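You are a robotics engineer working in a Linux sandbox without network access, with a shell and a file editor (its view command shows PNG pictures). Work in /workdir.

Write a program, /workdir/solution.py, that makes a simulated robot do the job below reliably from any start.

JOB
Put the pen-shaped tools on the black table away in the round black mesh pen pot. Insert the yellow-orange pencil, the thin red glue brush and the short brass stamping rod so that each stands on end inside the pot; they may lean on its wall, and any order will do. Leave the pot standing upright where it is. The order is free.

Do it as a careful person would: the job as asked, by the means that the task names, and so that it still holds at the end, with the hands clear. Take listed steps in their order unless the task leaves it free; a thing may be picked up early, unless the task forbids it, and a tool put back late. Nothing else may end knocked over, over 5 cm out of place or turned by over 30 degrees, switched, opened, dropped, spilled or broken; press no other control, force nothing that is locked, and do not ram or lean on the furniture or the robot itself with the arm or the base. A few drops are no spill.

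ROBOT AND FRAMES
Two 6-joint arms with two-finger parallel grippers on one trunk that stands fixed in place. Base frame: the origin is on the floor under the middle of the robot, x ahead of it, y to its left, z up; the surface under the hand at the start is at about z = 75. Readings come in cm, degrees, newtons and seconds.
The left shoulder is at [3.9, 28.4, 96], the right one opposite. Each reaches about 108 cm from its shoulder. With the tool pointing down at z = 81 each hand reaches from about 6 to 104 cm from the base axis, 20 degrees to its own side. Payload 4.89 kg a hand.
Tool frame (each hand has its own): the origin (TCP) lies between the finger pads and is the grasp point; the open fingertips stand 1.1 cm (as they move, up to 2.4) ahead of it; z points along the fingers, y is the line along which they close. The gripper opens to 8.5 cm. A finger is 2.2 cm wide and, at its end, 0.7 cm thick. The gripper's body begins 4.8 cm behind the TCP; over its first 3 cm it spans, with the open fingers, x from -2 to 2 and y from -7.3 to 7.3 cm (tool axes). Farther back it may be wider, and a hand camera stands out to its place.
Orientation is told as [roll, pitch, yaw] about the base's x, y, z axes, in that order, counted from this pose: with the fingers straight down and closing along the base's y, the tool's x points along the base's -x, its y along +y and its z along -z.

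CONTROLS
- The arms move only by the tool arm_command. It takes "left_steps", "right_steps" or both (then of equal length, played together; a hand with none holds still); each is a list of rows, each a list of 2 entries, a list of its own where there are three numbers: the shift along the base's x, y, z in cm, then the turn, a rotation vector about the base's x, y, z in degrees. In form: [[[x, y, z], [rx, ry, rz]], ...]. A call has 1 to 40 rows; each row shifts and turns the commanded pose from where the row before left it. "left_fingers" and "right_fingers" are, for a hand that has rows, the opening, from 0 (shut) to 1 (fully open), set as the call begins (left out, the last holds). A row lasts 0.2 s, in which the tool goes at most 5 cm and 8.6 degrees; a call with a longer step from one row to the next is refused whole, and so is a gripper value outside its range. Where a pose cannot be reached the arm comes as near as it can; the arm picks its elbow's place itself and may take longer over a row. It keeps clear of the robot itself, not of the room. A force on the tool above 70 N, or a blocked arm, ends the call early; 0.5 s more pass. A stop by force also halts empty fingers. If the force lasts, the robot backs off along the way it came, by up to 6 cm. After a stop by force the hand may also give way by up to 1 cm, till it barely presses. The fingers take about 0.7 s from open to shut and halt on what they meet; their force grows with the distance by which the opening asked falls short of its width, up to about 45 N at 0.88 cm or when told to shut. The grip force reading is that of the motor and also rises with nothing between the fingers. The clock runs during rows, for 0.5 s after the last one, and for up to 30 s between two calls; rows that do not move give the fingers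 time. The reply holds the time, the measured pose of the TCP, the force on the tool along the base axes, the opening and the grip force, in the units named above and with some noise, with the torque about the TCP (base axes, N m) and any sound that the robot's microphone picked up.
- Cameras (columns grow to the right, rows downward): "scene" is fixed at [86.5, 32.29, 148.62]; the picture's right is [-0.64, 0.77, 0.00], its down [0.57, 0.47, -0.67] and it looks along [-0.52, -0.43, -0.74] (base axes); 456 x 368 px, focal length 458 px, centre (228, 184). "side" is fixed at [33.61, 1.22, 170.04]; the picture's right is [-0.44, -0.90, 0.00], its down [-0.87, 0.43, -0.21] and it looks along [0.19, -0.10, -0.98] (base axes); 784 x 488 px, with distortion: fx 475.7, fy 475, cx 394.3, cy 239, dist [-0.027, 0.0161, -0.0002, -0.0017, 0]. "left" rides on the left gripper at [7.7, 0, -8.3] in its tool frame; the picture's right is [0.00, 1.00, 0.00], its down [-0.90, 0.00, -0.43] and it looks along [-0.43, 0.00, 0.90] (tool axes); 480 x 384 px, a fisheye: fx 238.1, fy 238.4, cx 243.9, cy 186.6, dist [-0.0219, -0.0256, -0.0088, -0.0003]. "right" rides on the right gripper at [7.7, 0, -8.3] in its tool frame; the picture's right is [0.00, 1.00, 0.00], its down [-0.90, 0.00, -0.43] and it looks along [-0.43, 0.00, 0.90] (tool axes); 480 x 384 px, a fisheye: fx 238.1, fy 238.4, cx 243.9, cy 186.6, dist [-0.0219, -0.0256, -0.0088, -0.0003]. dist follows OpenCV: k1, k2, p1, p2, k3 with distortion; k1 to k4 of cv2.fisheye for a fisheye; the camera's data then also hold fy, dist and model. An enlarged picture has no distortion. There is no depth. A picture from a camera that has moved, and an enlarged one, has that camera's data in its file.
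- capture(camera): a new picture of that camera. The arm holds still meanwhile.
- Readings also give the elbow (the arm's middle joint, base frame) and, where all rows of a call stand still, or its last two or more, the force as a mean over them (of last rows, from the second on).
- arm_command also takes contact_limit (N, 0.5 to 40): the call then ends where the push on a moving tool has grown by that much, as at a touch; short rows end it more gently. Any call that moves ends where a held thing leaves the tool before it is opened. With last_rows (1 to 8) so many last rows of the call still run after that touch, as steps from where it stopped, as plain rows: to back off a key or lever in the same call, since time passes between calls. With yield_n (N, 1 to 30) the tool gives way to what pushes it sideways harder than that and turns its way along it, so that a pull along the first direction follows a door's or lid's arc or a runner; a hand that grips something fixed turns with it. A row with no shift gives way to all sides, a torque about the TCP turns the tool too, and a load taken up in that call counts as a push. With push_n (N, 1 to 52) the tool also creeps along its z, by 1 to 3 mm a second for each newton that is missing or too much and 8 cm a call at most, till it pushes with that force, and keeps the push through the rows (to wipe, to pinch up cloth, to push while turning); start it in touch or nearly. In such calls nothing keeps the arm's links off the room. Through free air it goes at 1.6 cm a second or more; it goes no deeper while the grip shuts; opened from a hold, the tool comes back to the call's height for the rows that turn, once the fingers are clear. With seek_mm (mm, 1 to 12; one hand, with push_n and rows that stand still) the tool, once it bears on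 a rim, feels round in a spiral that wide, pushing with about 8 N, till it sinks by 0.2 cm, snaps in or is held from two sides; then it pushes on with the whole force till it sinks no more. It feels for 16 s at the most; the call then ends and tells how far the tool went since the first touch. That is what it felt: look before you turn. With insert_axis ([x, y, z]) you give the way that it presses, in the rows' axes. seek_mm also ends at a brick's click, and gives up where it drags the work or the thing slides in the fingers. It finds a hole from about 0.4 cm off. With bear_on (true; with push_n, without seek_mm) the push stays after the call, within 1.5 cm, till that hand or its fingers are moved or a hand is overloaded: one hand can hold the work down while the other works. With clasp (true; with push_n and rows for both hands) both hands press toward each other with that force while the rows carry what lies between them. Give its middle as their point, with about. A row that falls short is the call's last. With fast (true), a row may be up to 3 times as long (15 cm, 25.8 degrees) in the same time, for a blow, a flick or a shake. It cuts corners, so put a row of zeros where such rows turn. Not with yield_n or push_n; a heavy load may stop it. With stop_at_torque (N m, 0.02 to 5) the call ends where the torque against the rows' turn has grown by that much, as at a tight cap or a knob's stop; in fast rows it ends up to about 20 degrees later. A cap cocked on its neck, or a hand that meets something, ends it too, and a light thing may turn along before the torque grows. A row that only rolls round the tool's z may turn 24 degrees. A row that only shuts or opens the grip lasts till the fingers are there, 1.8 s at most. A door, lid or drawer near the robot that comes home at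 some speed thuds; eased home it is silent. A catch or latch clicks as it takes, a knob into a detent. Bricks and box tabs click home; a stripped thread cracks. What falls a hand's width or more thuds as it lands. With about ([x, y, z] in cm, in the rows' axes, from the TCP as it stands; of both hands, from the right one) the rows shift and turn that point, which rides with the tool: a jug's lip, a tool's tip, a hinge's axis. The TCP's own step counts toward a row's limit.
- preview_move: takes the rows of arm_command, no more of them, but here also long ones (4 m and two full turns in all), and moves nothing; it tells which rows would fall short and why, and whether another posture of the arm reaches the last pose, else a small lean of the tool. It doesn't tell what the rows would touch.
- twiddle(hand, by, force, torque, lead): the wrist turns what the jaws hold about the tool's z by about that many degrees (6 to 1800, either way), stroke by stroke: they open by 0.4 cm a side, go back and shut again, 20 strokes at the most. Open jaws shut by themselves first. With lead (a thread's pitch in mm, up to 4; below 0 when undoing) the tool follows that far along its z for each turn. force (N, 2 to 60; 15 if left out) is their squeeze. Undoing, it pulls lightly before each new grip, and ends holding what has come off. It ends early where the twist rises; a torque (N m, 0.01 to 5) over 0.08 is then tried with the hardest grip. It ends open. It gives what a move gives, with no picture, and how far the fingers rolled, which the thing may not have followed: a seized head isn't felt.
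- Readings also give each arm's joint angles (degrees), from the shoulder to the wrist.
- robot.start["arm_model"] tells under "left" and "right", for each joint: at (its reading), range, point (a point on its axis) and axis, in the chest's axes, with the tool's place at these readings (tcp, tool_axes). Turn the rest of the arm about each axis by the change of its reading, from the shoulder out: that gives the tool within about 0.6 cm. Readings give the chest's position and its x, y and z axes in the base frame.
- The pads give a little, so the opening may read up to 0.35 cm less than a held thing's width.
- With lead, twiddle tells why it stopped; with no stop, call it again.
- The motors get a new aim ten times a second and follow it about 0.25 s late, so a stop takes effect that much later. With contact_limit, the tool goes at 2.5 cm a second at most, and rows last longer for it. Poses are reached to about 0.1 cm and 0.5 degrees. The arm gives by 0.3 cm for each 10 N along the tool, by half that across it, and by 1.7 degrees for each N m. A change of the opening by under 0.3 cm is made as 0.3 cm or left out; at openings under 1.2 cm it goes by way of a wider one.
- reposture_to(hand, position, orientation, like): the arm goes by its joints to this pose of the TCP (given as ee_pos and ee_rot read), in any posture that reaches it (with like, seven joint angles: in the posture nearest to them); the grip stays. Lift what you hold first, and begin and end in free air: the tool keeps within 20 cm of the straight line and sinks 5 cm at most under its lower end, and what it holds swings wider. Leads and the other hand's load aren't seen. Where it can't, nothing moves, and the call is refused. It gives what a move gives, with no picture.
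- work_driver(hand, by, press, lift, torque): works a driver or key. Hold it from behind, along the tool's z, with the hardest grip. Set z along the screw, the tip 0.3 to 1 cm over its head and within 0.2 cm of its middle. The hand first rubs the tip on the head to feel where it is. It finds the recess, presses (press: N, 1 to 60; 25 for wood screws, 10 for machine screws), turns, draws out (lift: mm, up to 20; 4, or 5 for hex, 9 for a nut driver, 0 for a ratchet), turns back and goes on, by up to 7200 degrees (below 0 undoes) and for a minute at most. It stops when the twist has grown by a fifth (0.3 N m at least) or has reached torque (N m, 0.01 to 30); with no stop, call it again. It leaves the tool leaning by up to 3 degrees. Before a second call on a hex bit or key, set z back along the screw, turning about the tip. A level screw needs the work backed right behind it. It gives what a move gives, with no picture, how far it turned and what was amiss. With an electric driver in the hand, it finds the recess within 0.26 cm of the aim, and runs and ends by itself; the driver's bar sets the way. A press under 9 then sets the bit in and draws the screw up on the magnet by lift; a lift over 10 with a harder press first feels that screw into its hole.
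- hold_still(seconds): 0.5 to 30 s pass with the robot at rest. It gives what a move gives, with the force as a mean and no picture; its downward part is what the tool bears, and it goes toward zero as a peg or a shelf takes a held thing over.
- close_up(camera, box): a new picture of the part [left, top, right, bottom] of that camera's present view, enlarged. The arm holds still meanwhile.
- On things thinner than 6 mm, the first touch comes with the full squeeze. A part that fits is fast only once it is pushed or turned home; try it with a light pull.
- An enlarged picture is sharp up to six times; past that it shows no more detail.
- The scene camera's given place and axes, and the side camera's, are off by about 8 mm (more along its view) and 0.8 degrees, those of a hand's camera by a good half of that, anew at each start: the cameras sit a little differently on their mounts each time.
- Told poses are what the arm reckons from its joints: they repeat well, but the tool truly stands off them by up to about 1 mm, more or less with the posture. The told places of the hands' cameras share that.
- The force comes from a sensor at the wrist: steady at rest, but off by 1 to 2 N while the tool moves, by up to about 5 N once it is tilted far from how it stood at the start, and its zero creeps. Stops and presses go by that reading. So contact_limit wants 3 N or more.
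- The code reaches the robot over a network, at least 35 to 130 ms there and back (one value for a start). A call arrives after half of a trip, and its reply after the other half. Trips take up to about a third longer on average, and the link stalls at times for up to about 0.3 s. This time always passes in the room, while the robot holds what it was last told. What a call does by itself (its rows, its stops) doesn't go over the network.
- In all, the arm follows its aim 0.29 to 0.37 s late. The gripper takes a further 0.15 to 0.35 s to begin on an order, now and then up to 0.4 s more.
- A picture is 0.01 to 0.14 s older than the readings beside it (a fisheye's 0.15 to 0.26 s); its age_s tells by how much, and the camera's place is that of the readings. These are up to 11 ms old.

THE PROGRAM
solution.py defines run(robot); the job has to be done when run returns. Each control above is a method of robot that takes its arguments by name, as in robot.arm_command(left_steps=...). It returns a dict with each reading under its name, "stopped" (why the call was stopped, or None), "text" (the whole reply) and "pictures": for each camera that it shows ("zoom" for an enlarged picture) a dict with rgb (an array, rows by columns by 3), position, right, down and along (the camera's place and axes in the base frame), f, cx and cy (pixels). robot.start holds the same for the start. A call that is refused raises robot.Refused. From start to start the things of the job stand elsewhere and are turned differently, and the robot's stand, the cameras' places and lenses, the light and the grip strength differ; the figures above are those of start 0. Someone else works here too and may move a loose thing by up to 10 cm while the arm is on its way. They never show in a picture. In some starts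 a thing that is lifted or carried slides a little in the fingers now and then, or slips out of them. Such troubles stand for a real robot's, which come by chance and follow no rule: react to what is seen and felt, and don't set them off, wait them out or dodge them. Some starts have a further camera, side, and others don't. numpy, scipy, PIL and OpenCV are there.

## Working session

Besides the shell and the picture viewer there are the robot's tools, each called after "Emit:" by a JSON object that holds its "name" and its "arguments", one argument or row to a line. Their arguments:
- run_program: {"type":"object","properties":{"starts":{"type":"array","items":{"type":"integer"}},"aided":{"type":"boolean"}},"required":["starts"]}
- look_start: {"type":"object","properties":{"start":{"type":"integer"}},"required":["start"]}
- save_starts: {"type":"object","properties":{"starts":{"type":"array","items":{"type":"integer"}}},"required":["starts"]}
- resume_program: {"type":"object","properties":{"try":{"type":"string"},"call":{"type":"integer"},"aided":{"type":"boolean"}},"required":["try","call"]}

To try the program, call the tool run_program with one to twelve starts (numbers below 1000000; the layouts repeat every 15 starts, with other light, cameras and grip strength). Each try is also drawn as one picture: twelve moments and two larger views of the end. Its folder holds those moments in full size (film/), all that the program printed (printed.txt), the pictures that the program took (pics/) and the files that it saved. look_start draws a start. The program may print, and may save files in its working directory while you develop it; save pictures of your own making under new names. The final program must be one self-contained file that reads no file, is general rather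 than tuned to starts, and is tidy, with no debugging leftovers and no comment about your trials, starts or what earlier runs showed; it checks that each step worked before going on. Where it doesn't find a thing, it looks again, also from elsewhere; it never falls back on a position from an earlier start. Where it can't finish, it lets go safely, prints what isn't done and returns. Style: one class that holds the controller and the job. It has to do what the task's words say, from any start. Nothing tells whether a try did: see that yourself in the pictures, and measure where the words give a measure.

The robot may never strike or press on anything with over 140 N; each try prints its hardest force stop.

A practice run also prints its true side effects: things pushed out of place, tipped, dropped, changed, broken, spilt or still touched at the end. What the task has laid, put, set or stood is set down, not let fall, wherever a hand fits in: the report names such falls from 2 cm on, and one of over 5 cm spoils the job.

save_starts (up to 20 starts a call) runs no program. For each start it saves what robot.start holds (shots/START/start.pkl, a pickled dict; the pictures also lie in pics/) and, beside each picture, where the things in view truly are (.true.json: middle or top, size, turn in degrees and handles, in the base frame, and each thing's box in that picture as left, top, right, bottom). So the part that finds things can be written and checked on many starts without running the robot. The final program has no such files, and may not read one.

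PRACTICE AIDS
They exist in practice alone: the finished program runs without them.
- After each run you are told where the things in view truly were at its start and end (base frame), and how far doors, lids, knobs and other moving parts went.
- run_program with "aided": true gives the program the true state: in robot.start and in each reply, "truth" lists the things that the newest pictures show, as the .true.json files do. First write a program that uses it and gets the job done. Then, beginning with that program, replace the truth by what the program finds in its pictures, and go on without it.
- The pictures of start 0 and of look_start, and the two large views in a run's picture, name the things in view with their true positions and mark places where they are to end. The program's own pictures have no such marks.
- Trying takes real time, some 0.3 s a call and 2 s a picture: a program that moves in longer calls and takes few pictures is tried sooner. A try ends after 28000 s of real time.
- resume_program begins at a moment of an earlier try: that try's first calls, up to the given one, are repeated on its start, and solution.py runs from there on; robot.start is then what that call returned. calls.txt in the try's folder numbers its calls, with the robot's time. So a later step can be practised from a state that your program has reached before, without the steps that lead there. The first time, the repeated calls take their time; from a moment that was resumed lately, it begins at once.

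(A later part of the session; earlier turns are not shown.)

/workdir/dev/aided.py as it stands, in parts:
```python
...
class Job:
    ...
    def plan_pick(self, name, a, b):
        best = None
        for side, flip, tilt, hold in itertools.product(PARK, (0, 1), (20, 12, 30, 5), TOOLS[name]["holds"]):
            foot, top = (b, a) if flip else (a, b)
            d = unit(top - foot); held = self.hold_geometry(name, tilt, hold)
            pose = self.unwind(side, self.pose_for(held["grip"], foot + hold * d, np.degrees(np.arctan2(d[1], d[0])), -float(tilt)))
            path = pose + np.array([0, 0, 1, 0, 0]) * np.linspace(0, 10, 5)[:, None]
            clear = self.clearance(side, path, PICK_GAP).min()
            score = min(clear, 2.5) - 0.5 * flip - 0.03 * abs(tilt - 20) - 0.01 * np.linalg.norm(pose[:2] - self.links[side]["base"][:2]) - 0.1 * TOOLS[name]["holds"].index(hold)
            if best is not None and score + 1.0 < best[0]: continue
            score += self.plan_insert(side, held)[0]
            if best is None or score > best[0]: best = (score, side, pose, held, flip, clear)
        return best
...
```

```bash
cd /workdir; head -32 runs/003_start0/printed.txt | cut -c1-220; echo ....; grep -n -B3 -A3 '!!' runs/003_start1/printed.txt | cut -c1-300;  grep -n 'MOVED\|^brass\|^pencil\|^brush\|standoff\|hover\|lifted' runs/003_start[12]/printed.txt | cut -c14-170
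```

```text
left {'base': array([ 6.01, 42.01, 96.  ]), 'offset': np.float64(-13.398637999999996), 'upper': np.float64(42.497843714716495), 'fore': np.float64(39.20124066666074), 'wrist': np.float64(9.992082737554115), 'hand': np.fl
  travel left [ 42.  42. 104.  -0.   0.] score 2.5 rise 0
right {'base': array([  6.01, -41.99,  96.  ]), 'offset': np.float64(13.397591000000002), 'upper': np.float64(42.501692352764046), 'fore': np.float64(39.19991051021562), 'wrist': np.float64(9.974559717282732), 'hand': np
  travel right [ 38. -29. 104.   0.   0.] score 2.5 rise 0
brass rod right score 1.8 clear 3.2 flip 0 [ 50.4  18.6  77.6 159.  -30. ] 30
  travel right [ 50.4  18.6  87.6 159.  -30. ] score 2.5 rise 0
   above gap 3.0 F 0.1 ([54.2, 17.1, 75.5], -21.0, 0, [75.0, 76.0]) off(tool) None pot [59.2, 7.2, 79.9] t 10.9
   near gap 3.0 F 0.2 ([54.2, 17.1, 75.5], -21.0, 0, [75.0, 76.0]) off(tool) None pot [59.2, 7.2, 79.9] t 12.4
   touch [-0.    0.02 -0.08  0.   -0.2 ] stopped in row 9 (right hand): [0.4, 0.9, 1.1]
   closed 0.96 [0.4, 1.5, 2.9]
   lifted stopped in row 5 (right hand): the held thing left the tool; the commanded pose is now the measured one gap 0.0 F 36.2 ([48.5, 18.0, 75.5], -6.0, 40, [74.6, 76.4]) off(tool) [-8.38  1.2   3.09] pot [59.2, 7.2, 
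brass rod right score 1.8 clear 3.2 flip 0 [ 44.4  18.4  77.6 174.  -30. ] 30
  travel right [ 44.4  18.4  87.6 174.  -30. ] score 2.5 rise 0
   above gap 3.0 F 0.1 ([48.5, 18.0, 75.5], -6.0, 45, [74.7, 76.2]) off(tool) None pot [59.2, 7.2, 79.9] t 22.0
   near gap 3.0 F 0.1 ([48.5, 18.0, 75.5], -6.0, 45, [74.7, 76.2]) off(tool) None pot [59.2, 7.2, 79.9] t 23.4
   touch [ 0.01  0.01 -0.84  0.1   0.1 ] None [-0.2, 1.0, 0.5]
   closed 0.96 [0.1, 1.3, 0.1]
   lifted stopped in row 5 (right hand): the held thing left the tool; the commanded pose is now the measured one gap 0.0 F 36.4 ([50.2, 17.6, 4.0], -9.0, 10, [2.7, 5.3]) off(tool) [-36.8    0.25  67.47] pot [59.2, 7.2, 
brass rod right score 1.8 clear 3.2 flip 0 [ 46.2  18.3  77.6 170.  -30. ] 30
  travel right [ 46.2  18.3  87.6 170.  -30. ] score 2.5 rise 0
   above gap 3.0 F 0.0 ([49.8, 18.2, 0.5], -1.0, 0, [0.0, 1.0]) off(tool) None pot [59.2, 7.2, 79.9] t 32.8
   near gap 3.0 F 0.0 ([49.8, 18.2, 0.5], -1.0, 0, [0.0, 1.0]) off(tool) None pot [59.2, 7.2, 79.9] t 34.2
MOVED
pencil right score 2.9 clear 3.8 flip 0 [  61.9  -10.9   77.6 -109.   -20. ] 20
  travel right [  61.9  -10.9   87.6 -109.   -20. ] score 2.5 rise 4
   above gap 3.0 F 0.1 ([62.7, -8.6, 75.4], -109.0, 0, [75.0, 75.7]) off(tool) None pot [59.2, 7.2, 79.9] t 46.2
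   near gap 3.0 F 0.1 ([62.7, -8.6, 75.4], -109.0, 0, [75.0, 75.7]) off(tool) None pot [59.2, 7.2, 79.9] t 47.7
   touch [ 0.02 -0.06 -0.04  0.   -0.1 ] stopped in row 7 (right hand): [-1.0, 0.7, -0.1]
   closed 0.84 [-1.2, 0.8, 1.1]
   lifted None gap 0.84 F 45.0 ([62.7, -8.6, 82.3], -109.0, 0, [81.9, 82.6]) off(tool) [ 0.02  0.07 -0.  ] pot [59.2, 7.2, 79.9] t 54.7
   insert 1.0 [59.   7.  86.8 42.8 56. ] [42.76258439 -0.8         0.        ]
  travel right [50.9 -0.4 98.1 42.8 56. ] score 2.4 rise 8
....
16-   lifted None gap 0.96 F 44.7 ([57.6, 22.4, 82.4], 4.0, 0, [81.8, 82.9]) off(tool) [-0.06  0.06 -0.07] pot None t 25.2
17-   insert 0.31 [ 75.8 -20.2  84.7  17.4  46. ] [17.36572376  0.          0.        ]
18-  travel right [ 65.3 -23.5  96.   17.4  46. ] score 2.5 rise 0
19:   !! travel stopped in row 25 (right hand): the held thing left the tool; the commanded pose is now the measured one [-1.   3.8 -0.8 13.4 -6.2]
20-   standoff gap 0.0 F 33.7 ([66.7, -7.1, 75.5], -126.0, 90, [75.0, 76.0]) off(tool) [ 3.6   9.56 16.71] pot [75.7, -20.2, 79.9] t 31.1
21-brass rod right score 1.8 clear 3.2 flip 0 [ 69.1  -3.8  77.6  54.  -30. ] 30
22-  travel right [ 69.1  -3.8  87.6  54.  -30. ] score 2.5 rise 0
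--
59-   lifted None gap 0.81 F 45.4 ([51.4, -35.7, 82.3], 134.0, 0, [81.8, 82.9]) off(tool) [0.   0.03 0.06] pot [75.7, -20.2, 79.9] t 111.7
60-   insert 0.81 [ 75.5 -21.5  87.9  17.4  56. ] [17.36572376 -1.5        -1.2       ]
61-  travel right [ 65.  -24.8  99.2  17.4  56. ] score 0.0 rise 0
62:   !! travel stopped in row 15 (right hand): the held thing left the tool; the commanded pose is now the measured one [ -4.7  -2.4  -4.4  34.7 -22.6]
63-   standoff gap 0.0 F 35.4 ([57.4, -34.4, 75.3], -126.0, 177, [74.3, 76.3]) off(tool) [14.1  -2.19  8.81] pot [75.7, -20.2, 79.9] t 115.4
64-brush right score 2.2 clear 3.8 flip 1 [ 59.6 -31.3  77.6  54.  -20. ] 20
65-  travel right [ 59.6 -31.3  87.6  54.  -20. ] score 0.1 rise 0
t1/printed.txt:5:brass rod right score 1.8 clear 3.2 flip 0 [ 51.7  14.4  77.6 177.  -30. ] 30
t1/printed.txt:9:MOVED
t1/printed.txt:10:brass rod right score 1.7 clear 3.2 flip 0 [ 53.6  22.1  77.6 185.  -30. ] 30
t1/printed.txt:16:   lifted None gap 0.96 F 44.7 ([57.6, 22.4, 82.4], 4.0, 0, [81.8, 82.9]) off(tool) [-0.06  0.06 -0.07] pot None t 25.2
t1/printed.txt:20:   standoff gap 0.0 F 33.7 ([66.7, -7.1, 75.5], -126.0, 90, [75.0, 76.0]) off(tool) [ 3.6   9.56 16.71] pot [75.7, -20.2, 79.9] t 31.1
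t1/printed.txt:21:brass rod right score 1.8 clear 3.2 flip 0 [ 69.1  -3.8  77.6  54.  -30. ] 30
t1/printed.txt:27:   lifted None gap 0.96 F 44.5 ([66.7, -7.0, 82.1], -126.0, 90, [81.3, 83.0]) off(tool) [-0.2  -0.01  0.2 ] pot [75.7, -20.2, 79.9] t 43.9
t1/printed.txt:30:   standoff gap 0.96 F 44.5 ([66.6, -23.1, 91.6], -161.0, 90, [86.6, 96.6]) off(tool) [-0.21  0.03  0.21] pot [75.7, -20.2, 79.9] t 47.3
t1/printed.txt:31:   hover gap 0.96 F 44.9 ([77.2, -19.7, 91.6], -162.0, 90, [86.6, 96.6]) off(tool) [-0.2  -0.05  0.19] pot [75.7, -20.2, 79.9] t 49.0
t1/printed.txt:32:   hover gap 0.96 F 44.9 ([77.2, -19.7, 91.6], -162.0, 90, [86.6, 96.6]) off(tool) [-0.2  -0.05  0.19] pot [75.7, -20.2, 79.9] t 49.0
t1/printed.txt:37:pencil right score 1.5 clear 3.0 flip 1 [ 84.8 -28.1  77.6 -92.  -12. ] 12
t1/printed.txt:43:   lifted None gap 0.85 F 44.5 ([84.9, -25.7, 82.3], 88.0, 1, [81.9, 82.7]) off(tool) [0.03 0.06 0.04] pot [75.7, -20.2, 79.9] t 76.1
t1/printed.txt:46:   standoff gap 0.72 F 45.0 ([65.5, -22.0, 95.2], -161.0, 77, [86.5, 103.9]) off(tool) [-0.02 -0.    0.15] pot [75.7, -20.2, 79.9] t 82.0
t1/printed.txt:47:   hover gap 0.72 F 44.9 ([76.1, -18.9, 95.2], -162.0, 78, [86.5, 103.8]) off(tool) [-0.01 -0.03  0.06] pot [75.7, -20.2, 79.9] t 83.6
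t1/printed.txt:48:   hover gap 0.72 F 44.9 ([76.1, -18.9, 95.2], -162.0, 78, [86.5, 103.8]) off(tool) [-0.01 -0.03  0.06] pot [75.7, -20.2, 79.9] t 83.6
t1/printed.txt:53:brush right score 2.8 clear 3.8 flip 0 [ 48.8 -33.   77.6 134.  -20. ] 20
t1/printed.txt:59:   lifted None gap 0.81 F 45.4 ([51.4, -35.7, 82.3], 134.0, 0, [81.8, 82.9]) off(tool) [0.   0.03 0.06] pot [75.7, -20.2, 79.9] t 111.7
t1/printed.txt:63:   standoff gap 0.0 F 35.4 ([57.4, -34.4, 75.3], -126.0, 177, [74.3, 76.3]) off(tool) [14.1  -2.19  8.81] pot [75.7, -20.2, 79.9] t 115.4
t1/printed.txt:64:brush right score 2.2 clear 3.8 flip 1 [ 59.6 -31.3  77.6  54.  -20. ] 20
t1/printed.txt:70:   lifted None gap 0.56 F 42.8 ([57.4, -34.4, 82.2], -126.0, 176, [81.2, 83.2]) off(tool) [-0.09 -0.02  0.13] pot [75.7, -20.2, 79.9] t 127
t1/printed.txt:73:   standoff gap 0.56 F 43.1 ([66.2, -24.5, 95.0], -163.0, 108, [86.7, 103.2]) off(tool) [-0.11 -0.04  0.16] pot [75.7, -20.2, 79.9] t 130.5
t1/printed.txt:74:   hover gap 0.56 F 43.0 ([76.9, -20.9, 94.8], -167.0, 106, [86.5, 103.1]) off(tool) [-0.05  0.15  0.32] pot [75.7, -20.2, 79.9] t 132.2
t1/printed.txt:75:   hover gap 0.56 F 43.0 ([76.9, -20.9, 94.8], -167.0, 106, [86.5, 103.1]) off(tool) [-0.05  0.15  0.32] pot [75.7, -20.2, 79.9] t 132.2
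t2/printed.txt:5:brass rod left score 1.4 clear 3.2 flip 1 [ 68.5  27.3  77.6  10.  -30. ] 30
t2/printed.txt:11:   lifted stopped in row 5 (left hand): the held thing left the tool; the commanded pose is now the measured one gap 0.0 F 25.6 ([64.4, 26.
t2/printed.txt:12:brass rod left score 1.4 clear 3.2 flip 1 [ 68.4  27.2  77.6  10.  -30. ] 30
t2/printed.txt:18:   lifted None gap 0.97 F 0.1 ([65.4, 26.7, 77.7], 11.0, 15, [75.9, 79.4]) off(tool) [-3.3   0.04  3.58] pot [59.9, 17.0, 79.9] t 26.8
t2/printed.txt:22:   standoff gap 0.0 F 26.2 ([65.5, 26.8, 75.5], 11.0, 0, [75.0, 76.0]) off(tool) [-4.7   0.15  5.37] pot [59.9, 17.0, 79.9] t 27.7
t2/printed.txt:23:brass rod left score 1.4 clear 3.2 flip 1 [ 69.5  27.6  77.6  11.  -30. ] 30
t2/printed.txt:29:   lifted None gap 0.97 F 33.0 ([65.4, 26.8, 82.3], 11.0, 0, [81.8, 82.8]) off(tool) [0.04 0.01 0.1 ] pot [59.9, 17.0, 79.9] t 38.2
t2/printed.txt:32:   standoff gap 0.97 F 33.0 ([50.9, 21.1, 91.5], -23.0, 76, [86.5, 96.5]) off(tool) [ 0.16 -0.07 -0.02] pot [59.9, 17.0, 79.9] t 41.5
t2/printed.txt:33:   hover gap 0.97 F 32.9 ([61.0, 16.4, 91.3], -24.0, 77, [86.3, 96.3]) off(tool) [ 0.08 -0.07  0.13] pot [59.9, 17.0, 79.9] t 43.1
t2/printed.txt:34:   hover gap 0.97 F 32.9 ([61.0, 16.4, 91.3], -24.0, 77, [86.3, 96.3]) off(tool) [ 0.08 -0.07  0.13] pot [59.9, 17.0, 79.9] t 43.1
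t2/printed.txt:39:pencil left score 2.6 clear 3.8 flip 0 [ 50.9  -0.3  77.6  81.  -20. ] 20
t2/printed.txt:45:   lifted None gap 0.84 F 32.6 ([50.1, -4.3, 82.2], 82.0, 0, [81.7, 82.6]) off(tool) [0.08 0.07 0.06] pot [59.9, 17.0, 79.9] t 69.4
t2/printed.txt:48:   standoff gap 0.84 F 32.8 ([49.9, 20.1, 95.2], -22.0, 76, [86.6, 103.8]) off(tool) [ 0.2  -0.12  0.01] pot [59.9, 17.0, 79.9] t 74.1
t2/printed.txt:49:   hover gap 0.84 F 32.6 ([59.9, 15.7, 95.1], -23.0, 76, [86.5, 103.7]) off(tool) [ 0.18 -0.05  0.04] pot [59.9, 17.0, 79.9] t 75.7
t2/printed.txt:50:   hover gap 0.84 F 32.6 ([59.9, 15.7, 95.1], -23.0, 76, [86.5, 103.7]) off(tool) [ 0.18 -0.05  0.04] pot [59.9, 17.0, 79.9] t 75.7
t2/printed.txt:55:brush right score 0.7 clear 3.0 flip 0 [  55.3  -39.3   77.5 -141.    -5. ] 5
t2/printed.txt:62:   lifted None gap 0.92 F 32.7 ([57.3, -37.7, 82.4], -142.0, 0, [81.9, 82.9]) off(tool) [ 0.01  0.04 -0.02] pot [60.0, 17.0, 79.9] t 103.0
t2/printed.txt:65:   standoff gap 0.92 F 33.2 ([51.2, 12.7, 95.1], 33.0, 77, [86.7, 103.5]) off(tool) [-0.17 -0.05 -0.  ] pot [60.0, 17.0, 79.9] t 109.4
t2/printed.txt:66:   hover gap 0.92 F 32.9 ([60.5, 18.7, 95.0], 32.0, 77, [86.6, 103.4]) off(tool) [-0.15  0.02  0.03] pot [60.0, 17.0, 79.9] t 111.0
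t2/printed.txt:67:   hover gap 0.92 F 32.9 ([60.5, 18.7, 95.0], 32.0, 77, [86.6, 103.4]) off(tool) [-0.15  0.02  0.03] pot [60.0, 17.0, 79.9] t 111.0
```

View /workdir/runs/003_start0/film.png

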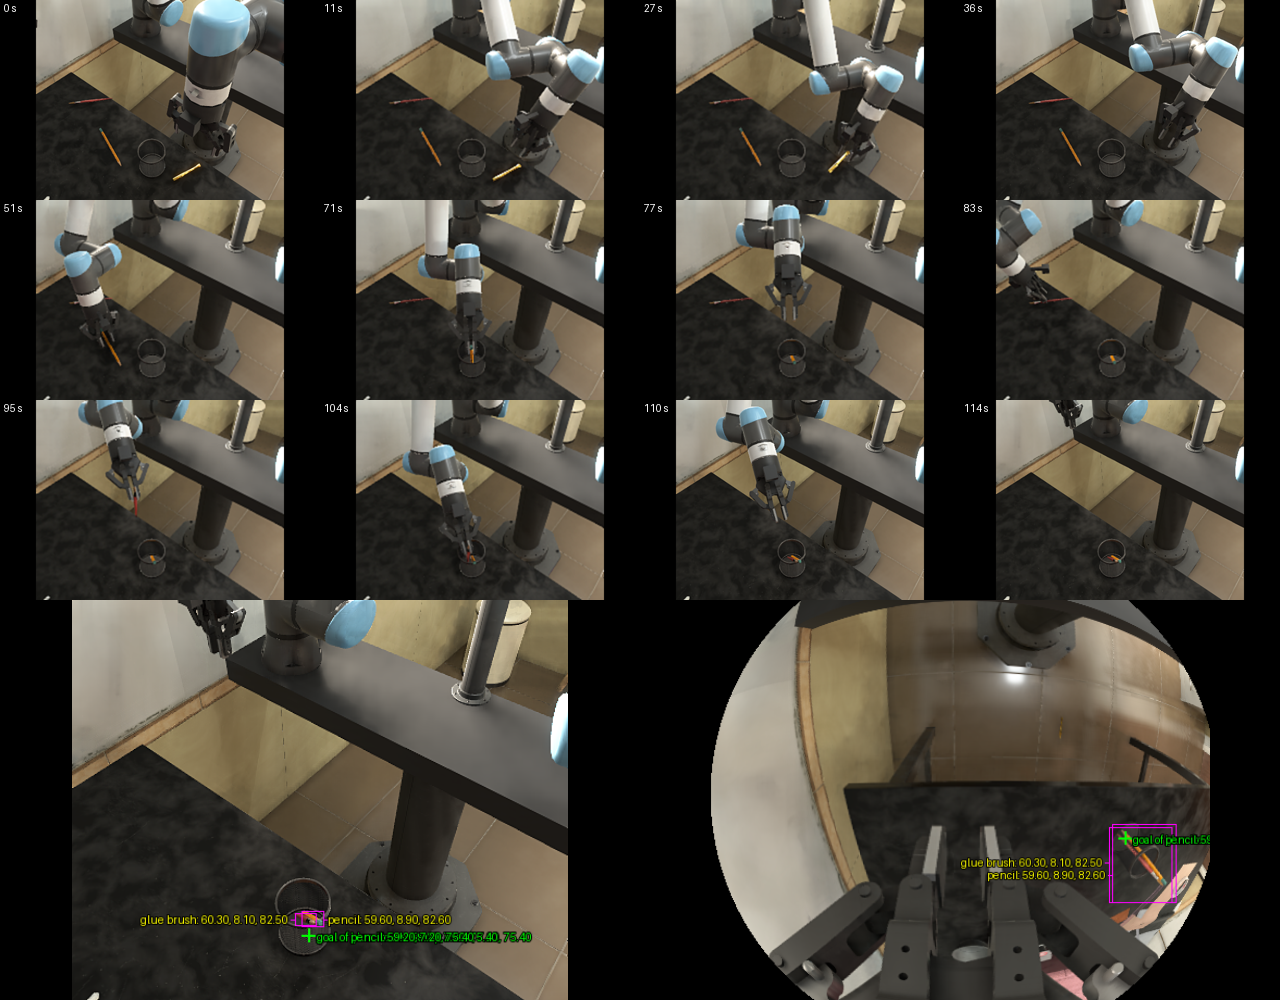

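```bash
cd /workdir; sed -e 's/(20, 12, 30, 5), TOOLS/(10,), TOOLS/' dev/aided.py > solution.py; cat > dev/summ.sh <<'E'
#!/bin/bash
for d in /workdir/runs/$1_start*; do echo "== $d"; grep -h "${2:-MOVED\|^brass\|^pencil\|^brush\|!!\|lifted\|standoff\|down\|END}" $d/printed.txt | sed -e 's/the commanded pose is now the measured one//; s/stopped in //; s/off(tool)/off/; s/ pot \[.*\] t / t /' | cut -c1-${3:-170}; done
E
chmod +x dev/summ.sh
```

```text
(no output)
```

Emit:
{"name": "run_program", "arguments": {
  "starts": [0,2,3,4],
  "aided": true
}}

```text
start 0: the program ran to its end; ended at 131 s after 92 calls; force stops 0; side effects: none; picture: runs/004_start0/film.png
truly, at the start (base frame, cm): brass flower stamp middle [54.2, 17.1, 75.5], turned -21.0 degrees; pen pot top [59.2, 7.2, 75.4], turned 10.0 degrees; glue brush middle [53.1, -29.9, 75.5], turned -40.0 degrees; pencil middle [62.7, -8.6, 75.4], turned -109.0 degrees; pen pot middle [59.2, 7.2, 79.9], turned 10.0 degrees; metal bowl middle [97.0, -26.8, 77.1], turned -90.0 degrees
truly, at the end (base frame, cm): brass flower stamp middle [60.1, 7.7, 80.2], turned -136.0 degrees; pen pot top [59.0, 6.9, 75.4], turned 11.0 degrees; glue brush middle [59.5, 8.3, 82.4], turned 49.0 degrees; pencil middle [60.8, 7.2, 82.7], turned 42.0 degrees
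.0, 78, [75.3, 92.6]) off(tool) [-0.05 -0.06 -0.1 ] pot [59.0, 6.9, 79.9] t 89.2
   released gap 1.8 F 0.0 ([60.8, 7.2, 82.7], 42.0, 71, [75.1, 90.3]) off(tool) None pot [59.0, 6.9, 79.9] t 94.7
   released gap 1.8 F 0.0 ([60.8, 7.2, 82.7], 42.0, 71, [75.1, 90.3]) off(tool) None pot [59.0, 6.9, 79.9] t 94.7
brush right score 2.2 clear 4.1 flip 0 [ 55.2 -31.7  77.5 -40.  -10. ] 10
  travel right [ 55.2 -31.7  87.5 -40.  -10. ] score 2.5 rise 0
   above gap 3.0 F 0.1 ([53.1, -29.9, 75.5], -40.0, 0, [75.0, 76.0]) off(tool) None pot [59.0, 6.9, 79.9] t 99.2
   near gap 3.0 F 0.1 ([53.1, -29.9, 75.5], -40.0, 0, [75.0, 76.0]) off(tool) None pot [59.0, 6.9, 79.9] t 100.7
   touch [ 0.05 -0.02 -0.05 -0.2   0.  ] stopped in row 7 (right hand): [0.3, 0.2, 0.1]
   closed 0.93 [0.2, 0.0, 2.4]
   lifted None gap 0.93 F 44.9 ([53.0, -29.9, 82.3], -40.0, 0, [81.9, 82.8]) off(tool) [ 0.03 -0.04  0.05] pot [59.0, 6.9, 79.9] t 108.0
   insert 0.5 [57.7  7.6 86.8 27.7 66. ] [27.69546523 -1.5         1.2       ]
  travel right [48.   2.5 98.1 27.7 66. ] score 2.5 rise 0
   standoff gap 0.84 F 44.8 ([49.3, 3.1, 94.5], 28.0, 78, [86.1, 102.9]) off(tool) [ 0.35 -0.1   0.29] pot [59.0, 6.9, 79.9] t 111.9
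   hover gap 0.84 F 45.2 ([59.1, 8.1, 94.5], 26.0, 78, [86.1, 102.9]) off(tool) [ 0.35 -0.06  0.31] pot [59.0, 6.9, 79.9] t 113.5
   hover gap 0.84 F 45.2 ([59.1, 8.1, 94.5], 26.0, 78, [86.1, 102.9]) off(tool) [ 0.35 -0.06  0.31] pot [59.0, 6.9, 79.9] t 113.5
   floor [0.02 0.1  0.58 0.9  0.1 ] stopped in row 9 (right hand): the force on the tool changed by as much as was asked; the  [-0.3, 1.3, -0.2]
   down gap 0.84 F 44.3 ([59.1, 8.3, 83.8], 30.0, 78, [75.4, 92.2]) off(tool) [ 0.35 -0.11  0.27] pot [59.0, 6.9, 79.9] t 120.9
   released gap 1.8 F 0.0 ([59.5, 8.3, 82.4], 49.0, 87, [75.2, 89.7]) off(tool) None pot [59.0, 6.9, 79.9] t 126.7
   released gap 1.8 F 0.0 ([59.5, 8.3, 82.4], 49.0, 87, [75.2, 89.7]) off(tool) None pot [59.0, 6.9, 79.9] t 126.7
  travel left [ 42.  42. 104.  -0.   0.] score 2.5 rise 0
  travel right [ 38. -29. 104.   0.   0.] score 2.5 rise 0
END {'name': 'brass flower stamp', 'centre': [60.1, 7.7, 80.2], 'size': [10.0, 1.0, 1.0], 'yaw': -136.0, 'tilt': 69, 'foot_top_z': [75.4, 85.1]}
END {'name': 'pencil', 'centre': [60.8, 7.2, 82.7], 'size': [17.6, 0.8, 0.7], 'yaw': 42.0, 'tilt': 71, 'foot_top_z': [75.1, 90.3]}
END {'name': 'glue brush', 'centre': [59.5, 8.3, 82.4], 'size': [17.0, 0.9, 1.0], 'yaw': 49.0, 'tilt': 87, 'foot_top_z': [75.2, 89.7]}
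END None

start 2: the program ran to its end; ended at 141 s after 99 calls; force stops 0; side effects: none; picture: runs/004_start2/film.png
truly, at the start (base frame, cm): brass flower stamp middle [64.5, 26.6, 75.5], turned 10.0 degrees; pen pot top [59.9, 17.0, 75.4], turned -163.0 degrees; glue brush middle [57.3, -37.7, 75.5], turned -141.0 degrees; pencil middle [50.3, -4.2, 75.4], turned 81.0 degrees; pen pot middle [59.9, 17.0, 79.9], turned -163.0 degrees; clear ruler middle [90.0, 31.2, 75.2], turned 151.0 degrees; lining cloth middle [90.2, 44.4, 75.6], its own corners [[74.0, 62.6, 75.0], [71.1, 47.0, 75.0], [97.2, 26.2, 75.1], [106.8, 46.5, 75.6]], 100% lying open; double-sided tape roll middle [84.1, 55.6, 75.8], turned -90.0 degrees; leather card holder middle [90.6, 21.7, 75.1], turned -69.0 degrees; zip pull middle [99.1, 40.4, 76.9], turned -68.0 degrees; four-prong pricking iron middle [97.1, 11.1, 75.2], turned -37.0 degrees
truly, at the end (base frame, cm): brass flower stamp middle [60.9, 16.6, 80.2], turned -25.0 degrees; pen pot top [59.8, 17.2, 75.4], turned -163.0 degrees; glue brush middle [60.5, 18.3, 82.5], turned 71.0 degrees; pencil middle [61.8, 17.4, 82.8], turned -35.0 degrees; pen pot middle [59.8, 17.2, 79.9], turned -163.0 degrees
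-23.6   -7.2 -122.9  -40.1]
   standoff gap 0.0 F 26.4 ([56.4, -20.5, 75.5], -43.0, 0, [75.0, 76.0]) off(tool) [ 3.9  -2.21 11.61] pot [59.8, 17.2, 79.9] t 103.4
brush right score 2.0 clear 4.1 flip 0 [ 58.4 -22.4  77.5 -43.  -10. ] 10
  travel right [ 58.4 -22.4  87.5 -43.  -10. ] score 2.5 rise 0
   above gap 3.0 F 0.1 ([56.4, -20.5, 75.5], -43.0, 0, [75.0, 76.0]) off(tool) None pot [59.8, 17.2, 79.9] t 105.7
   near gap 3.0 F 0.1 ([56.4, -20.5, 75.5], -43.0, 0, [75.0, 76.0]) off(tool) None pot [59.8, 17.2, 79.9] t 107.1
   touch [-0.01 -0.01 -0.03  0.3  -0.1 ] stopped in row 8 (right hand): [0.1, 0.1, 0.6]
   closed 0.92 [0.4, -0.6, 2.2]
   lifted None gap 0.92 F 32.4 ([56.4, -20.4, 82.3], -44.0, 1, [81.8, 82.8]) off(tool) [0.03 0.02 0.03] pot [59.8, 17.2, 79.9] t 114.5
   insert 0.34 [58.6 16.3 86.8 92.7 66. ] [92.74606467 -1.5         1.2       ]
  travel right [59.2  5.3 98.1 92.7 66. ] score 2.5 rise 0
   standoff gap 0.92 F 32.9 ([59.0, 6.7, 95.1], 89.0, 76, [86.7, 103.5]) off(tool) [-0.06  0.08  0.05] pot [59.8, 17.2, 79.9] t 119.9
   hover gap 0.92 F 32.9 ([58.5, 17.7, 95.0], 90.0, 76, [86.6, 103.4]) off(tool) [ 0.01  0.02 -0.  ] pot [59.8, 17.2, 79.9] t 121.5
   hover gap 0.92 F 32.9 ([58.5, 17.7, 95.0], 90.0, 76, [86.6, 103.4]) off(tool) [ 0.01  0.02 -0.  ] pot [59.8, 17.2, 79.9] t 121.5
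   floor [-0.05  0.04  0.1   0.35  0.1 ] stopped in row 13 (right hand): the force on the tool changed by as much as was asked; the [0.6, 0.3, -0.8]
   down gap 0.92 F 32.7 ([58.5, 17.8, 83.8], 90.0, 76, [75.4, 92.1]) off(tool) [-0.07  0.01  0.03] pot [59.8, 17.2, 79.9] t 129.8
   released gap 1.81 F 0.0 ([60.5, 18.3, 82.5], 71.0, 68, [75.2, 89.7]) off(tool) None pot [59.8, 17.2, 79.9] t 135.3
   released gap 1.81 F 0.0 ([60.5, 18.3, 82.5], 71.0, 68, [75.2, 89.7]) off(tool) None pot [59.8, 17.2, 79.9] t 135.3
  travel left [ 42.  42. 104.   0.   0.] score 2.5 rise 0
  travel right [ 38. -29. 104.   0.   0.] score 2.5 rise 0
END {'name': 'brass flower stamp', 'centre': [60.9, 16.6, 80.2], 'size': [10.0, 1.0, 1.0], 'yaw': -25.0, 'tilt': 67, 'foot_top_z': [75.4, 85.0]}
END {'name': 'pencil', 'centre': [61.8, 17.4, 82.8], 'size': [17.6, 0.8, 0.7], 'yaw': -35.0, 'tilt': 70, 'foot_top_z': [75.1, 90.5]}
END {'name': 'glue brush', 'centre': [60.5, 18.3, 82.5], 'size': [17.0, 0.9, 1.0], 'yaw': 71.0, 'tilt': 68, 'foot_top_z': [75.2, 89.7]}
END {'name': 'pen pot', 'centre': [59.8, 17.2, 79.9], 'size': [8.0, 8.0, 9.8], 'yaw': -163.0, 'tilt': 0, 'foot_top_z': [75.0, 84.8]}

start 3: the program ran to its end; ended at 110 s after 74 calls; force stops 0; side effects: none; picture: runs/004_start3/film.png
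truly, at the start (base frame, cm): brass flower stamp middle [75.3, 6.0, 75.5], turned 156.0 degrees; pen pot top [78.7, -7.9, 75.4], turned 136.0 degrees; glue brush middle [65.9, -15.8, 75.5], turned 118.0 degrees; pencil middle [84.9, -28.9, 75.4], turned -58.0 degrees; pen pot middle [78.7, -7.9, 79.9], turned 136.0 degrees; metal bowl middle [102.0, -31.8, 77.1], turned -90.0 degrees
truly, at the end (base frame, cm): brass flower stamp middle [79.5, -7.6, 80.2], turned 25.0 degrees; pen pot top [78.3, -8.2, 75.4], turned 136.0 degrees; glue brush middle [79.1, -6.6, 82.6], turned 25.0 degrees; pencil middle [80.0, -8.3, 82.7], turned 24.0 degrees
) [0.09 0.04 0.02] pot [78.3, -8.2, 79.9] t 67.2
   released gap 1.79 F 0.0 ([80.0, -8.3, 82.7], 24.0, 83, [75.1, 90.2]) off(tool) None pot [78.3, -8.2, 79.9] t 72.6
   released gap 1.79 F 0.0 ([80.0, -8.3, 82.7], 24.0, 83, [75.1, 90.2]) off(tool) None pot [78.3, -8.2, 79.9] t 72.6
brush right score 2.1 clear 4.1 flip 0 [ 64.6 -13.4  77.5 118.  -10. ] 10
  travel right [ 64.6 -13.4  87.5 118.  -10. ] score 2.5 rise 0
   above gap 2.99 F 0.0 ([65.9, -15.8, 75.5], 118.0, 0, [75.0, 76.0]) off(tool) None pot [78.3, -8.2, 79.9] t 77.4
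   near gap 2.99 F 0.1 ([65.9, -15.8, 75.5], 118.0, 0, [75.0, 76.0]) off(tool) None pot [78.3, -8.2, 79.9] t 78.8
   touch [ 0.03  0.01 -0.01  0.1   0.4 ] stopped in row 7 (right hand): [-0.7, 0.1, 0.8]
   closed 0.92 [-0.6, -0.1, 2.7]
   lifted None gap 0.92 F 42.3 ([65.9, -15.9, 82.3], 117.0, 0, [81.8, 82.8]) off(tool) [0.05 0.03 0.07] pot [78.3, -8.2, 79.9] t 85.9
   insert 0.53 [77.1 -7.5 86.8 25.1 66. ] [25.06547053 -1.5         1.2       ]
  travel right [ 67.1 -12.1  98.1  25.1  66. ] score 2.5 rise 0
   standoff gap 0.92 F 43.3 ([68.5, -11.6, 95.0], 24.0, 76, [86.6, 103.4]) off(tool) [ 0.   -0.05  0.05] pot [78.3, -8.2, 79.9] t 90.3
   hover gap 0.92 F 42.8 ([78.3, -6.9, 94.8], 24.0, 76, [86.5, 103.2]) off(tool) [ 0.12 -0.06  0.  ] pot [78.3, -8.2, 79.9] t 91.9
   hover gap 0.92 F 42.8 ([78.3, -6.9, 94.9], 24.0, 76, [86.5, 103.2]) off(tool) [ 0.03 -0.06 -0.04] pot [78.3, -8.2, 79.9] t 91.9
   floor [-0.05  0.03  0.14 -0.87  0.1 ] stopped in row 12 (right hand): the force on the tool changed by as much as was asked; the [-1.9, 2.0, 0.2]
   down gap 0.92 F 42.8 ([78.3, -6.9, 83.8], 22.0, 76, [75.4, 92.1]) off(tool) [-0.02 -0.05  0.02] pot [78.3, -8.2, 79.9] t 100.0
   released gap 1.79 F 0.0 ([79.1, -6.6, 82.6], 25.0, 57, [75.3, 89.9]) off(tool) None pot [78.3, -8.2, 79.9] t 105.6
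   released gap 1.79 F 0.0 ([79.1, -6.6, 82.6], 25.0, 57, [75.3, 89.9]) off(tool) None pot [78.3, -8.2, 79.9] t 105.6
  travel left [ 42.  42. 104.   0.   0.] score 2.5 rise 0
  travel right [ 38. -29. 104.   0.   0.] score 2.5 rise 0
END {'name': 'brass flower stamp', 'centre': [79.5, -7.6, 80.2], 'size': [10.0, 1.0, 1.0], 'yaw': 25.0, 'tilt': 68, 'foot_top_z': [75.4, 85.1]}
END {'name': 'pencil', 'centre': [80.0, -8.3, 82.7], 'size': [17.6, 0.8, 0.7], 'yaw': 24.0, 'tilt': 83, 'foot_top_z': [75.2, 90.2]}
END {'name': 'glue brush', 'centre': [79.1, -6.6, 82.6], 'size': [17.0, 0.9, 1.0], 'yaw': 25.0, 'tilt': 57, 'foot_top_z': [75.3, 89.9]}
END None

start 4: the program ran to its end; ended at 105 s after 74 calls; force stops 0; side effects: none; picture: runs/004_start4/film.png
truly, at the start (base frame, cm): brass flower stamp middle [58.0, 20.9, 75.5], turned -173.0 degrees; pen pot top [57.4, -5.4, 75.4], turned 49.0 degrees; glue brush middle [47.1, -5.1, 75.5], turned -89.0 degrees; pencil middle [70.5, -0.6, 75.4], turned 56.0 degrees; metal bowl middle [92.0, -21.8, 77.1], turned -90.0 degrees; pen pot middle [57.4, -5.4, 79.9], turned 49.0 degrees; tape backing scrap middle [98.6, -14.9, 75.0], its own corners [[97.7, -13.8, 75.0], [98.8, -16.1, 75.0], [99.3, -15.8, 75.0], [98.3, -13.7, 75.0]], 100% lying open; clear ruler middle [90.0, 36.2, 75.2], turned 151.0 degrees; leather card holder middle [90.6, 26.7, 75.1], turned -69.0 degrees; mallet middle [88.1, -4.6, 75.7], turned -177.0 degrees; fur pompom middle [109.7, -32.3, 77.3], turned -90.0 degrees; lining cloth middle [90.2, 49.4, 75.6], its own corners [[74.0, 67.6, 75.0], [71.1, 52.0, 75.0], [97.2, 31.2, 75.1], [106.8, 51.5, 75.6]], 100% lying open
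truly, at the end (base frame, cm): brass flower stamp middle [58.2, -6.0, 80.2], turned 136.0 degrees; pen pot top [57.2, -5.1, 75.4], turned 47.0 degrees; glue brush middle [57.6, -6.6, 82.4], turned -49.0 degrees; pencil middle [59.2, -5.4, 82.8], turned -50.0 degrees; pen pot middle [57.2, -5.1, 79.9], turned 47.0 degrees
None pot [57.2, -5.1, 79.9] t 68.7
   released gap 1.76 F 0.1 ([59.2, -5.4, 82.8], -50.0, 74, [75.1, 90.4]) off(tool) None pot [57.2, -5.1, 79.9] t 68.7
brush left score 0.9 clear 1.5 flip 0 [ 47.2  -9.   77.5 -89.  -10. ] 10
  travel left [ 47.2  -9.   87.5 -89.  -10. ] score 2.5 rise 0
   above gap 3.04 F 0.2 ([47.1, -5.1, 75.5], -89.0, 0, [75.0, 76.0]) off(tool) None pot [57.2, -5.1, 79.9] t 72.1
   near gap 3.04 F 0.1 ([47.1, -5.1, 75.5], -89.0, 0, [75.0, 76.0]) off(tool) None pot [57.2, -5.1, 79.9] t 73.5
   touch [-0.01 -0.04 -0.06  0.3  -0.4 ] stopped in row 8 (left hand):  [0.6, -0.1, 1.1]
   closed 0.84 [1.0, 0.2, 2.3]
   lifted None gap 0.84 F 19.9 ([47.1, -5.0, 82.4], -89.0, 0, [81.9, 82.9]) off(tool) [0.04 0.01 0.01] pot [57.2, -5.1, 79.9] t 80.9
   insert 0.49 [ 56.2  -5.9  88.  -27.6  66. ] [-27.59950675  -1.5         -1.2       ]
  travel left [ 46.4  -0.8  99.3 -27.6  66. ] score 2.5 rise 0
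   standoff gap 0.84 F 19.4 ([47.4, -1.3, 95.1], -29.0, 76, [86.7, 103.5]) off(tool) [-0.04  0.07  0.02] pot [57.2, -5.1, 79.9] t 84.6
   hover gap 0.84 F 19.9 ([57.3, -6.3, 94.9], -29.0, 76, [86.5, 103.3]) off(tool) [-0.05  0.17  0.04] pot [57.2, -5.1, 79.9] t 86.2
   hover gap 0.84 F 19.9 ([57.3, -6.3, 94.9], -29.0, 76, [86.6, 103.3]) off(tool) [-0.05  0.17  0.04] pot [57.2, -5.1, 79.9] t 86.2
   floor [ 0.04 -0.04  0.06 -0.4   0.  ] stopped in row 13 (left hand): the force on the tool changed by as much as was asked; the  [-1.4, -0.5, 4.8]
   down gap 0.84 F 19.7 ([57.3, -6.4, 83.7], -29.0, 76, [75.4, 92.1]) off(tool) [-0.02  0.11  0.08] pot [57.2, -5.1, 79.9] t 94.3
   released gap 1.85 F 0.1 ([57.6, -6.6, 82.4], -49.0, 93, [75.2, 89.7]) off(tool) None pot [57.2, -5.1, 79.9] t 100.1
   released gap 1.85 F 0.1 ([57.6, -6.6, 82.4], -49.0, 93, [75.2, 89.7]) off(tool) None pot [57.2, -5.1, 79.9] t 100.1
  travel left [ 42.  42. 104.  -0.   0.] score 2.5 rise 0
  travel right [ 38. -29. 104.  -0.   0.] score 2.5 rise 0
END {'name': 'brass flower stamp', 'centre': [58.2, -6.0, 80.2], 'size': [10.0, 1.0, 1.0], 'yaw': 136.0, 'tilt': 68, 'foot_top_z': [75.4, 85.0]}
END {'name': 'pencil', 'centre': [59.2, -5.4, 82.8], 'size': [17.6, 0.8, 0.7], 'yaw': -50.0, 'tilt': 74, 'foot_top_z': [75.1, 90.4]}
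END {'name': 'glue brush', 'centre': [57.6, -6.6, 82.4], 'size': [17.0, 0.9, 1.0], 'yaw': -49.0, 'tilt': 93, 'foot_top_z': [75.2, 89.7]}
END {'name': 'pen pot', 'centre': [57.2, -5.1, 79.9], 'size': [8.0, 8.0, 9.8], 'yaw': 47.0, 'tilt': 0, 'foot_top_z': [75.0, 84.8]}
```

```bash
cd /workdir; dev/summ.sh 004 'MOVED\|^brass\|^pencil\|^brush\|!!\|lifted\|standoff' 135; dev/summ.sh 004 'floor\|insert' 60 | grep -A2 ==
```

```text
== /workdir/runs/004_start0
brass rod right score 0.7 clear 3.4 flip 0 [ 50.4  18.5  77.5 159.  -10. ] 10
MOVED
brass rod right score -0.7 clear 1.1 flip 0 [ 54.6  15.3  77.5 158.  -10. ] 10
   lifted None gap 0.99 F 45.0 ([58.3, 13.8, 82.4], -21.0, 1, [81.9, 83.0]) off [-0.    0.02 -0.06] t 23.7
   !! travel None [-0.1  0.   0.   0.8 -0.2]
   standoff gap 0.99 F 44.4 ([51.4, -0.1, 91.7], -133.0, 76, [86.7, 96.7]) off [-0.09 -0.17 -0.06] t 30.3
pencil right score 2.1 clear 4.1 flip 0 [  61.9  -11.    77.5 -109.   -10. ] 10
   lifted None gap 0.72 F 44.8 ([62.7, -8.5, 82.4], -109.0, 33, [81.8, 82.9]) off [ 0.06 -0.   -0.11] t 60.0
   !! travel row 5 (right hand): the held thing left the tool;  [  10.    -8.3   -5.3 -140.8  -70.5]
   standoff gap 0.0 F 36.0 ([62.1, -8.1, 75.4], -109.0, 60, [74.8, 75.9]) off [-1.21  0.69 15.06] t 61.8
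pencil right score 2.1 clear 4.1 flip 0 [  61.3  -10.5   77.5 -109.   -10. ] 10
   lifted None gap 0.75 F 44.8 ([62.0, -8.2, 82.4], -108.0, 26, [81.8, 82.9]) off [-0.04 -0.02 -0.1 ] t 72.7
   standoff gap 0.75 F 44.7 ([52.3, -1.2, 95.3], 45.0, 77, [86.6, 103.9]) off [ 0.   -0.11 -0.07] t 79.2
brush right score 2.2 clear 4.1 flip 0 [ 55.2 -31.7  77.5 -40.  -10. ] 10
   lifted None gap 0.93 F 44.9 ([53.0, -29.9, 82.3], -40.0, 0, [81.9, 82.8]) off [ 0.03 -0.04  0.05] t 108.0
   standoff gap 0.84 F 44.8 ([49.3, 3.1, 94.5], 28.0, 78, [86.1, 102.9]) off [ 0.35 -0.1   0.29] t 111.9
== /workdir/runs/004_start2
brass rod left score 0.3 clear 3.4 flip 1 [ 68.5  27.3  77.5  10.  -10. ] 10
   lifted None gap 0.97 F 32.4 ([64.5, 26.6, 82.3], 10.0, 0, [81.7, 82.8]) off [ 0.01  0.02 -0.01] t 16.1
   !! travel row 8 (left hand): the held thing left the tool;  [  7.9   2.3  -4.8  14.5 -31.4]
   standoff gap 0.0 F 23.6 ([60.2, 24.8, 75.5], -3.0, 0, [75.0, 76.0]) off [ 3.02  1.12 11.71] t 18.4
brass rod left score -1.7 clear 0.4 flip 1 [ 64.2  24.6  77.5  -3.  -10. ] 10
   lifted None gap 0.97 F 32.9 ([60.2, 24.9, 82.3], -3.0, 0, [81.8, 82.8]) off [0.04 0.04 0.07] t 29.6
   standoff gap 0.97 F 32.7 ([50.3, 21.4, 91.7], -26.0, 76, [86.7, 96.7]) off [-0.05  0.01 -0.04] t 32.9
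pencil left score 2.2 clear 4.1 flip 0 [ 50.7  -1.7  77.5  81.  -10. ] 10
   lifted None gap 0.73 F 32.7 ([50.2, -4.2, 82.1], 81.0, 34, [81.6, 82.7]) off [0.03 0.08 0.11] t 61.1
   !! travel None [ 0.  -0.1  0.  -0.9 -0.1]
   standoff gap 0.73 F 33.2 ([52.6, 24.6, 95.2], -42.0, 78, [86.5, 103.9]) off [ 0.05 -0.07  0.06] t 66.1
brush right score 1.7 clear 2.1 flip 0 [  55.2  -39.4   77.5 -141.   -10. ] 10
   lifted None gap 0.92 F 32.9 ([57.3, -37.7, 82.3], -141.0, 0, [81.9, 82.8]) off [0.02 0.03 0.04] t 99.1
   !! travel row 18 (right hand): the held thing left the tool;  [  -2.1  -23.6   -7.2 -122.9  -40.1]
   standoff gap 0.0 F 26.4 ([56.4, -20.5, 75.5], -43.0, 0, [75.0, 76.0]) off [ 3.9  -2.21 11.61] t 103.4
brush right score 2.0 clear 4.1 flip 0 [ 58.4 -22.4  77.5 -43.  -10. ] 10
   lifted None gap 0.92 F 32.4 ([56.4, -20.4, 82.3], -44.0, 1, [81.8, 82.8]) off [0.03 0.02 0.03] t 114.5
   standoff gap 0.92 F 32.9 ([59.0, 6.7, 95.1], 89.0, 76, [86.7, 103.5]) off [-0.06  0.08  0.05] t 119.9
== /workdir/runs/004_start3
brass rod right score 0.2 clear 4.1 flip 1 [ 71.6   7.6  77.5 156.  -10. ] 10
   lifted None gap 0.97 F 43.0 ([75.3, 5.9, 82.4], 156.0, 0, [81.8, 82.9]) off [ 0.06  0.08 -0.01] t 19.6
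   !! travel None [-0.1  0.   0.1 -1.4  0.1]
   standoff gap 0.97 F 42.9 ([69.0, -12.4, 91.6], 23.0, 76, [86.6, 96.6]) off [ 0.02  0.03 -0.03] t 25.6
pencil right score 2.0 clear 4.1 flip 0 [ 86.2 -31.1  77.5 -58.  -10. ] 10
   lifted None gap 0.71 F 42.8 ([84.8, -28.8, 82.3], -59.0, 33, [81.7, 82.9]) off [ 0.15 -0.   -0.01] t 53.3
   !! travel None [-0.1  0.1 -0.   0.7 -0.2]
   standoff gap 0.71 F 42.8 ([69.3, -13.6, 95.1], 25.0, 78, [86.4, 103.7]) off [ 0.12 -0.01  0.  ] t 57.5
brush right score 2.1 clear 4.1 flip 0 [ 64.6 -13.4  77.5 118.  -10. ] 10
   lifted None gap 0.92 F 42.3 ([65.9, -15.9, 82.3], 117.0, 0, [81.8, 82.8]) off [0.05 0.03 0.07] t 85.9
   standoff gap 0.92 F 43.3 ([68.5, -11.6, 95.0], 24.0, 76, [86.6, 103.4]) off [ 0.   -0.05  0.05] t 90.3
== /workdir/runs/004_start4
brass rod left score 0.9 clear 4.1 flip 0 [ 62.   21.4  77.5   7.  -10. ] 10
   lifted None gap 1.01 F 19.5 ([57.9, 21.0, 82.4], -173.0, 0, [81.9, 82.9]) off [ 0.04  0.04 -0.03] t 16.4
   standoff gap 1.01 F 19.6 ([49.6, 1.7, 91.6], 139.0, 76, [86.6, 96.6]) off [0.03 0.02 0.06] t 19.9
pencil left score 2.0 clear 4.1 flip 0 [ 71.9   1.5  77.5  56.  -10. ] 10
   lifted None gap 0.71 F 19.6 ([70.5, -0.6, 82.3], 56.0, 33, [81.8, 82.9]) off [ 0.01  0.03 -0.02] t 48.0
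   standoff gap 0.71 F 19.7 ([52.7, 4.3, 95.2], -59.0, 78, [86.6, 103.9]) off [ 0.11  0.03 -0.02] t 53.4
brush left score 0.9 clear 1.5 flip 0 [ 47.2  -9.   77.5 -89.  -10. ] 10
   lifted None gap 0.84 F 19.9 ([47.1, -5.0, 82.4], -89.0, 0, [81.9, 82.9]) off [0.04 0.01 0.01] t 80.9
   standoff gap 0.84 F 19.4 ([47.4, -1.3, 95.1], -29.0, 76, [86.7, 103.5]) off [-0.04  0.07  0.02] t 84.6
== /workdir/runs/004_start0
   insert -0.72 [58.7  6.8 84.7 42.8 66. ] [42.76258439 -0.8
   floor [ 0.07  0.02  0.33 -0.46 -0.2 ] row 11 (right hand)
--
== /workdir/runs/004_start2
   insert -0.72 [ 59.3  17.3  84.7 -24.9  66. ] [-24.8782110
   insert -0.72 [ 59.3  17.3  84.7 -24.9  66. ] [-24.8782110
--
== /workdir/runs/004_start3
   insert -0.72 [78.1 -8.2 84.7 25.1 66. ] [25.13845801 -0.8
   floor [0.06 0.04 0.42 0.36 0.2 ] row 10 (right hand): the
--
== /workdir/runs/004_start4
   insert -0.72 [ 56.9  -5.   84.7 -42.7  66. ] [-42.6695484
   floor [ 0.04 -0.    0.39 -0.03 -0.1 ] row 10 (left hand):
```

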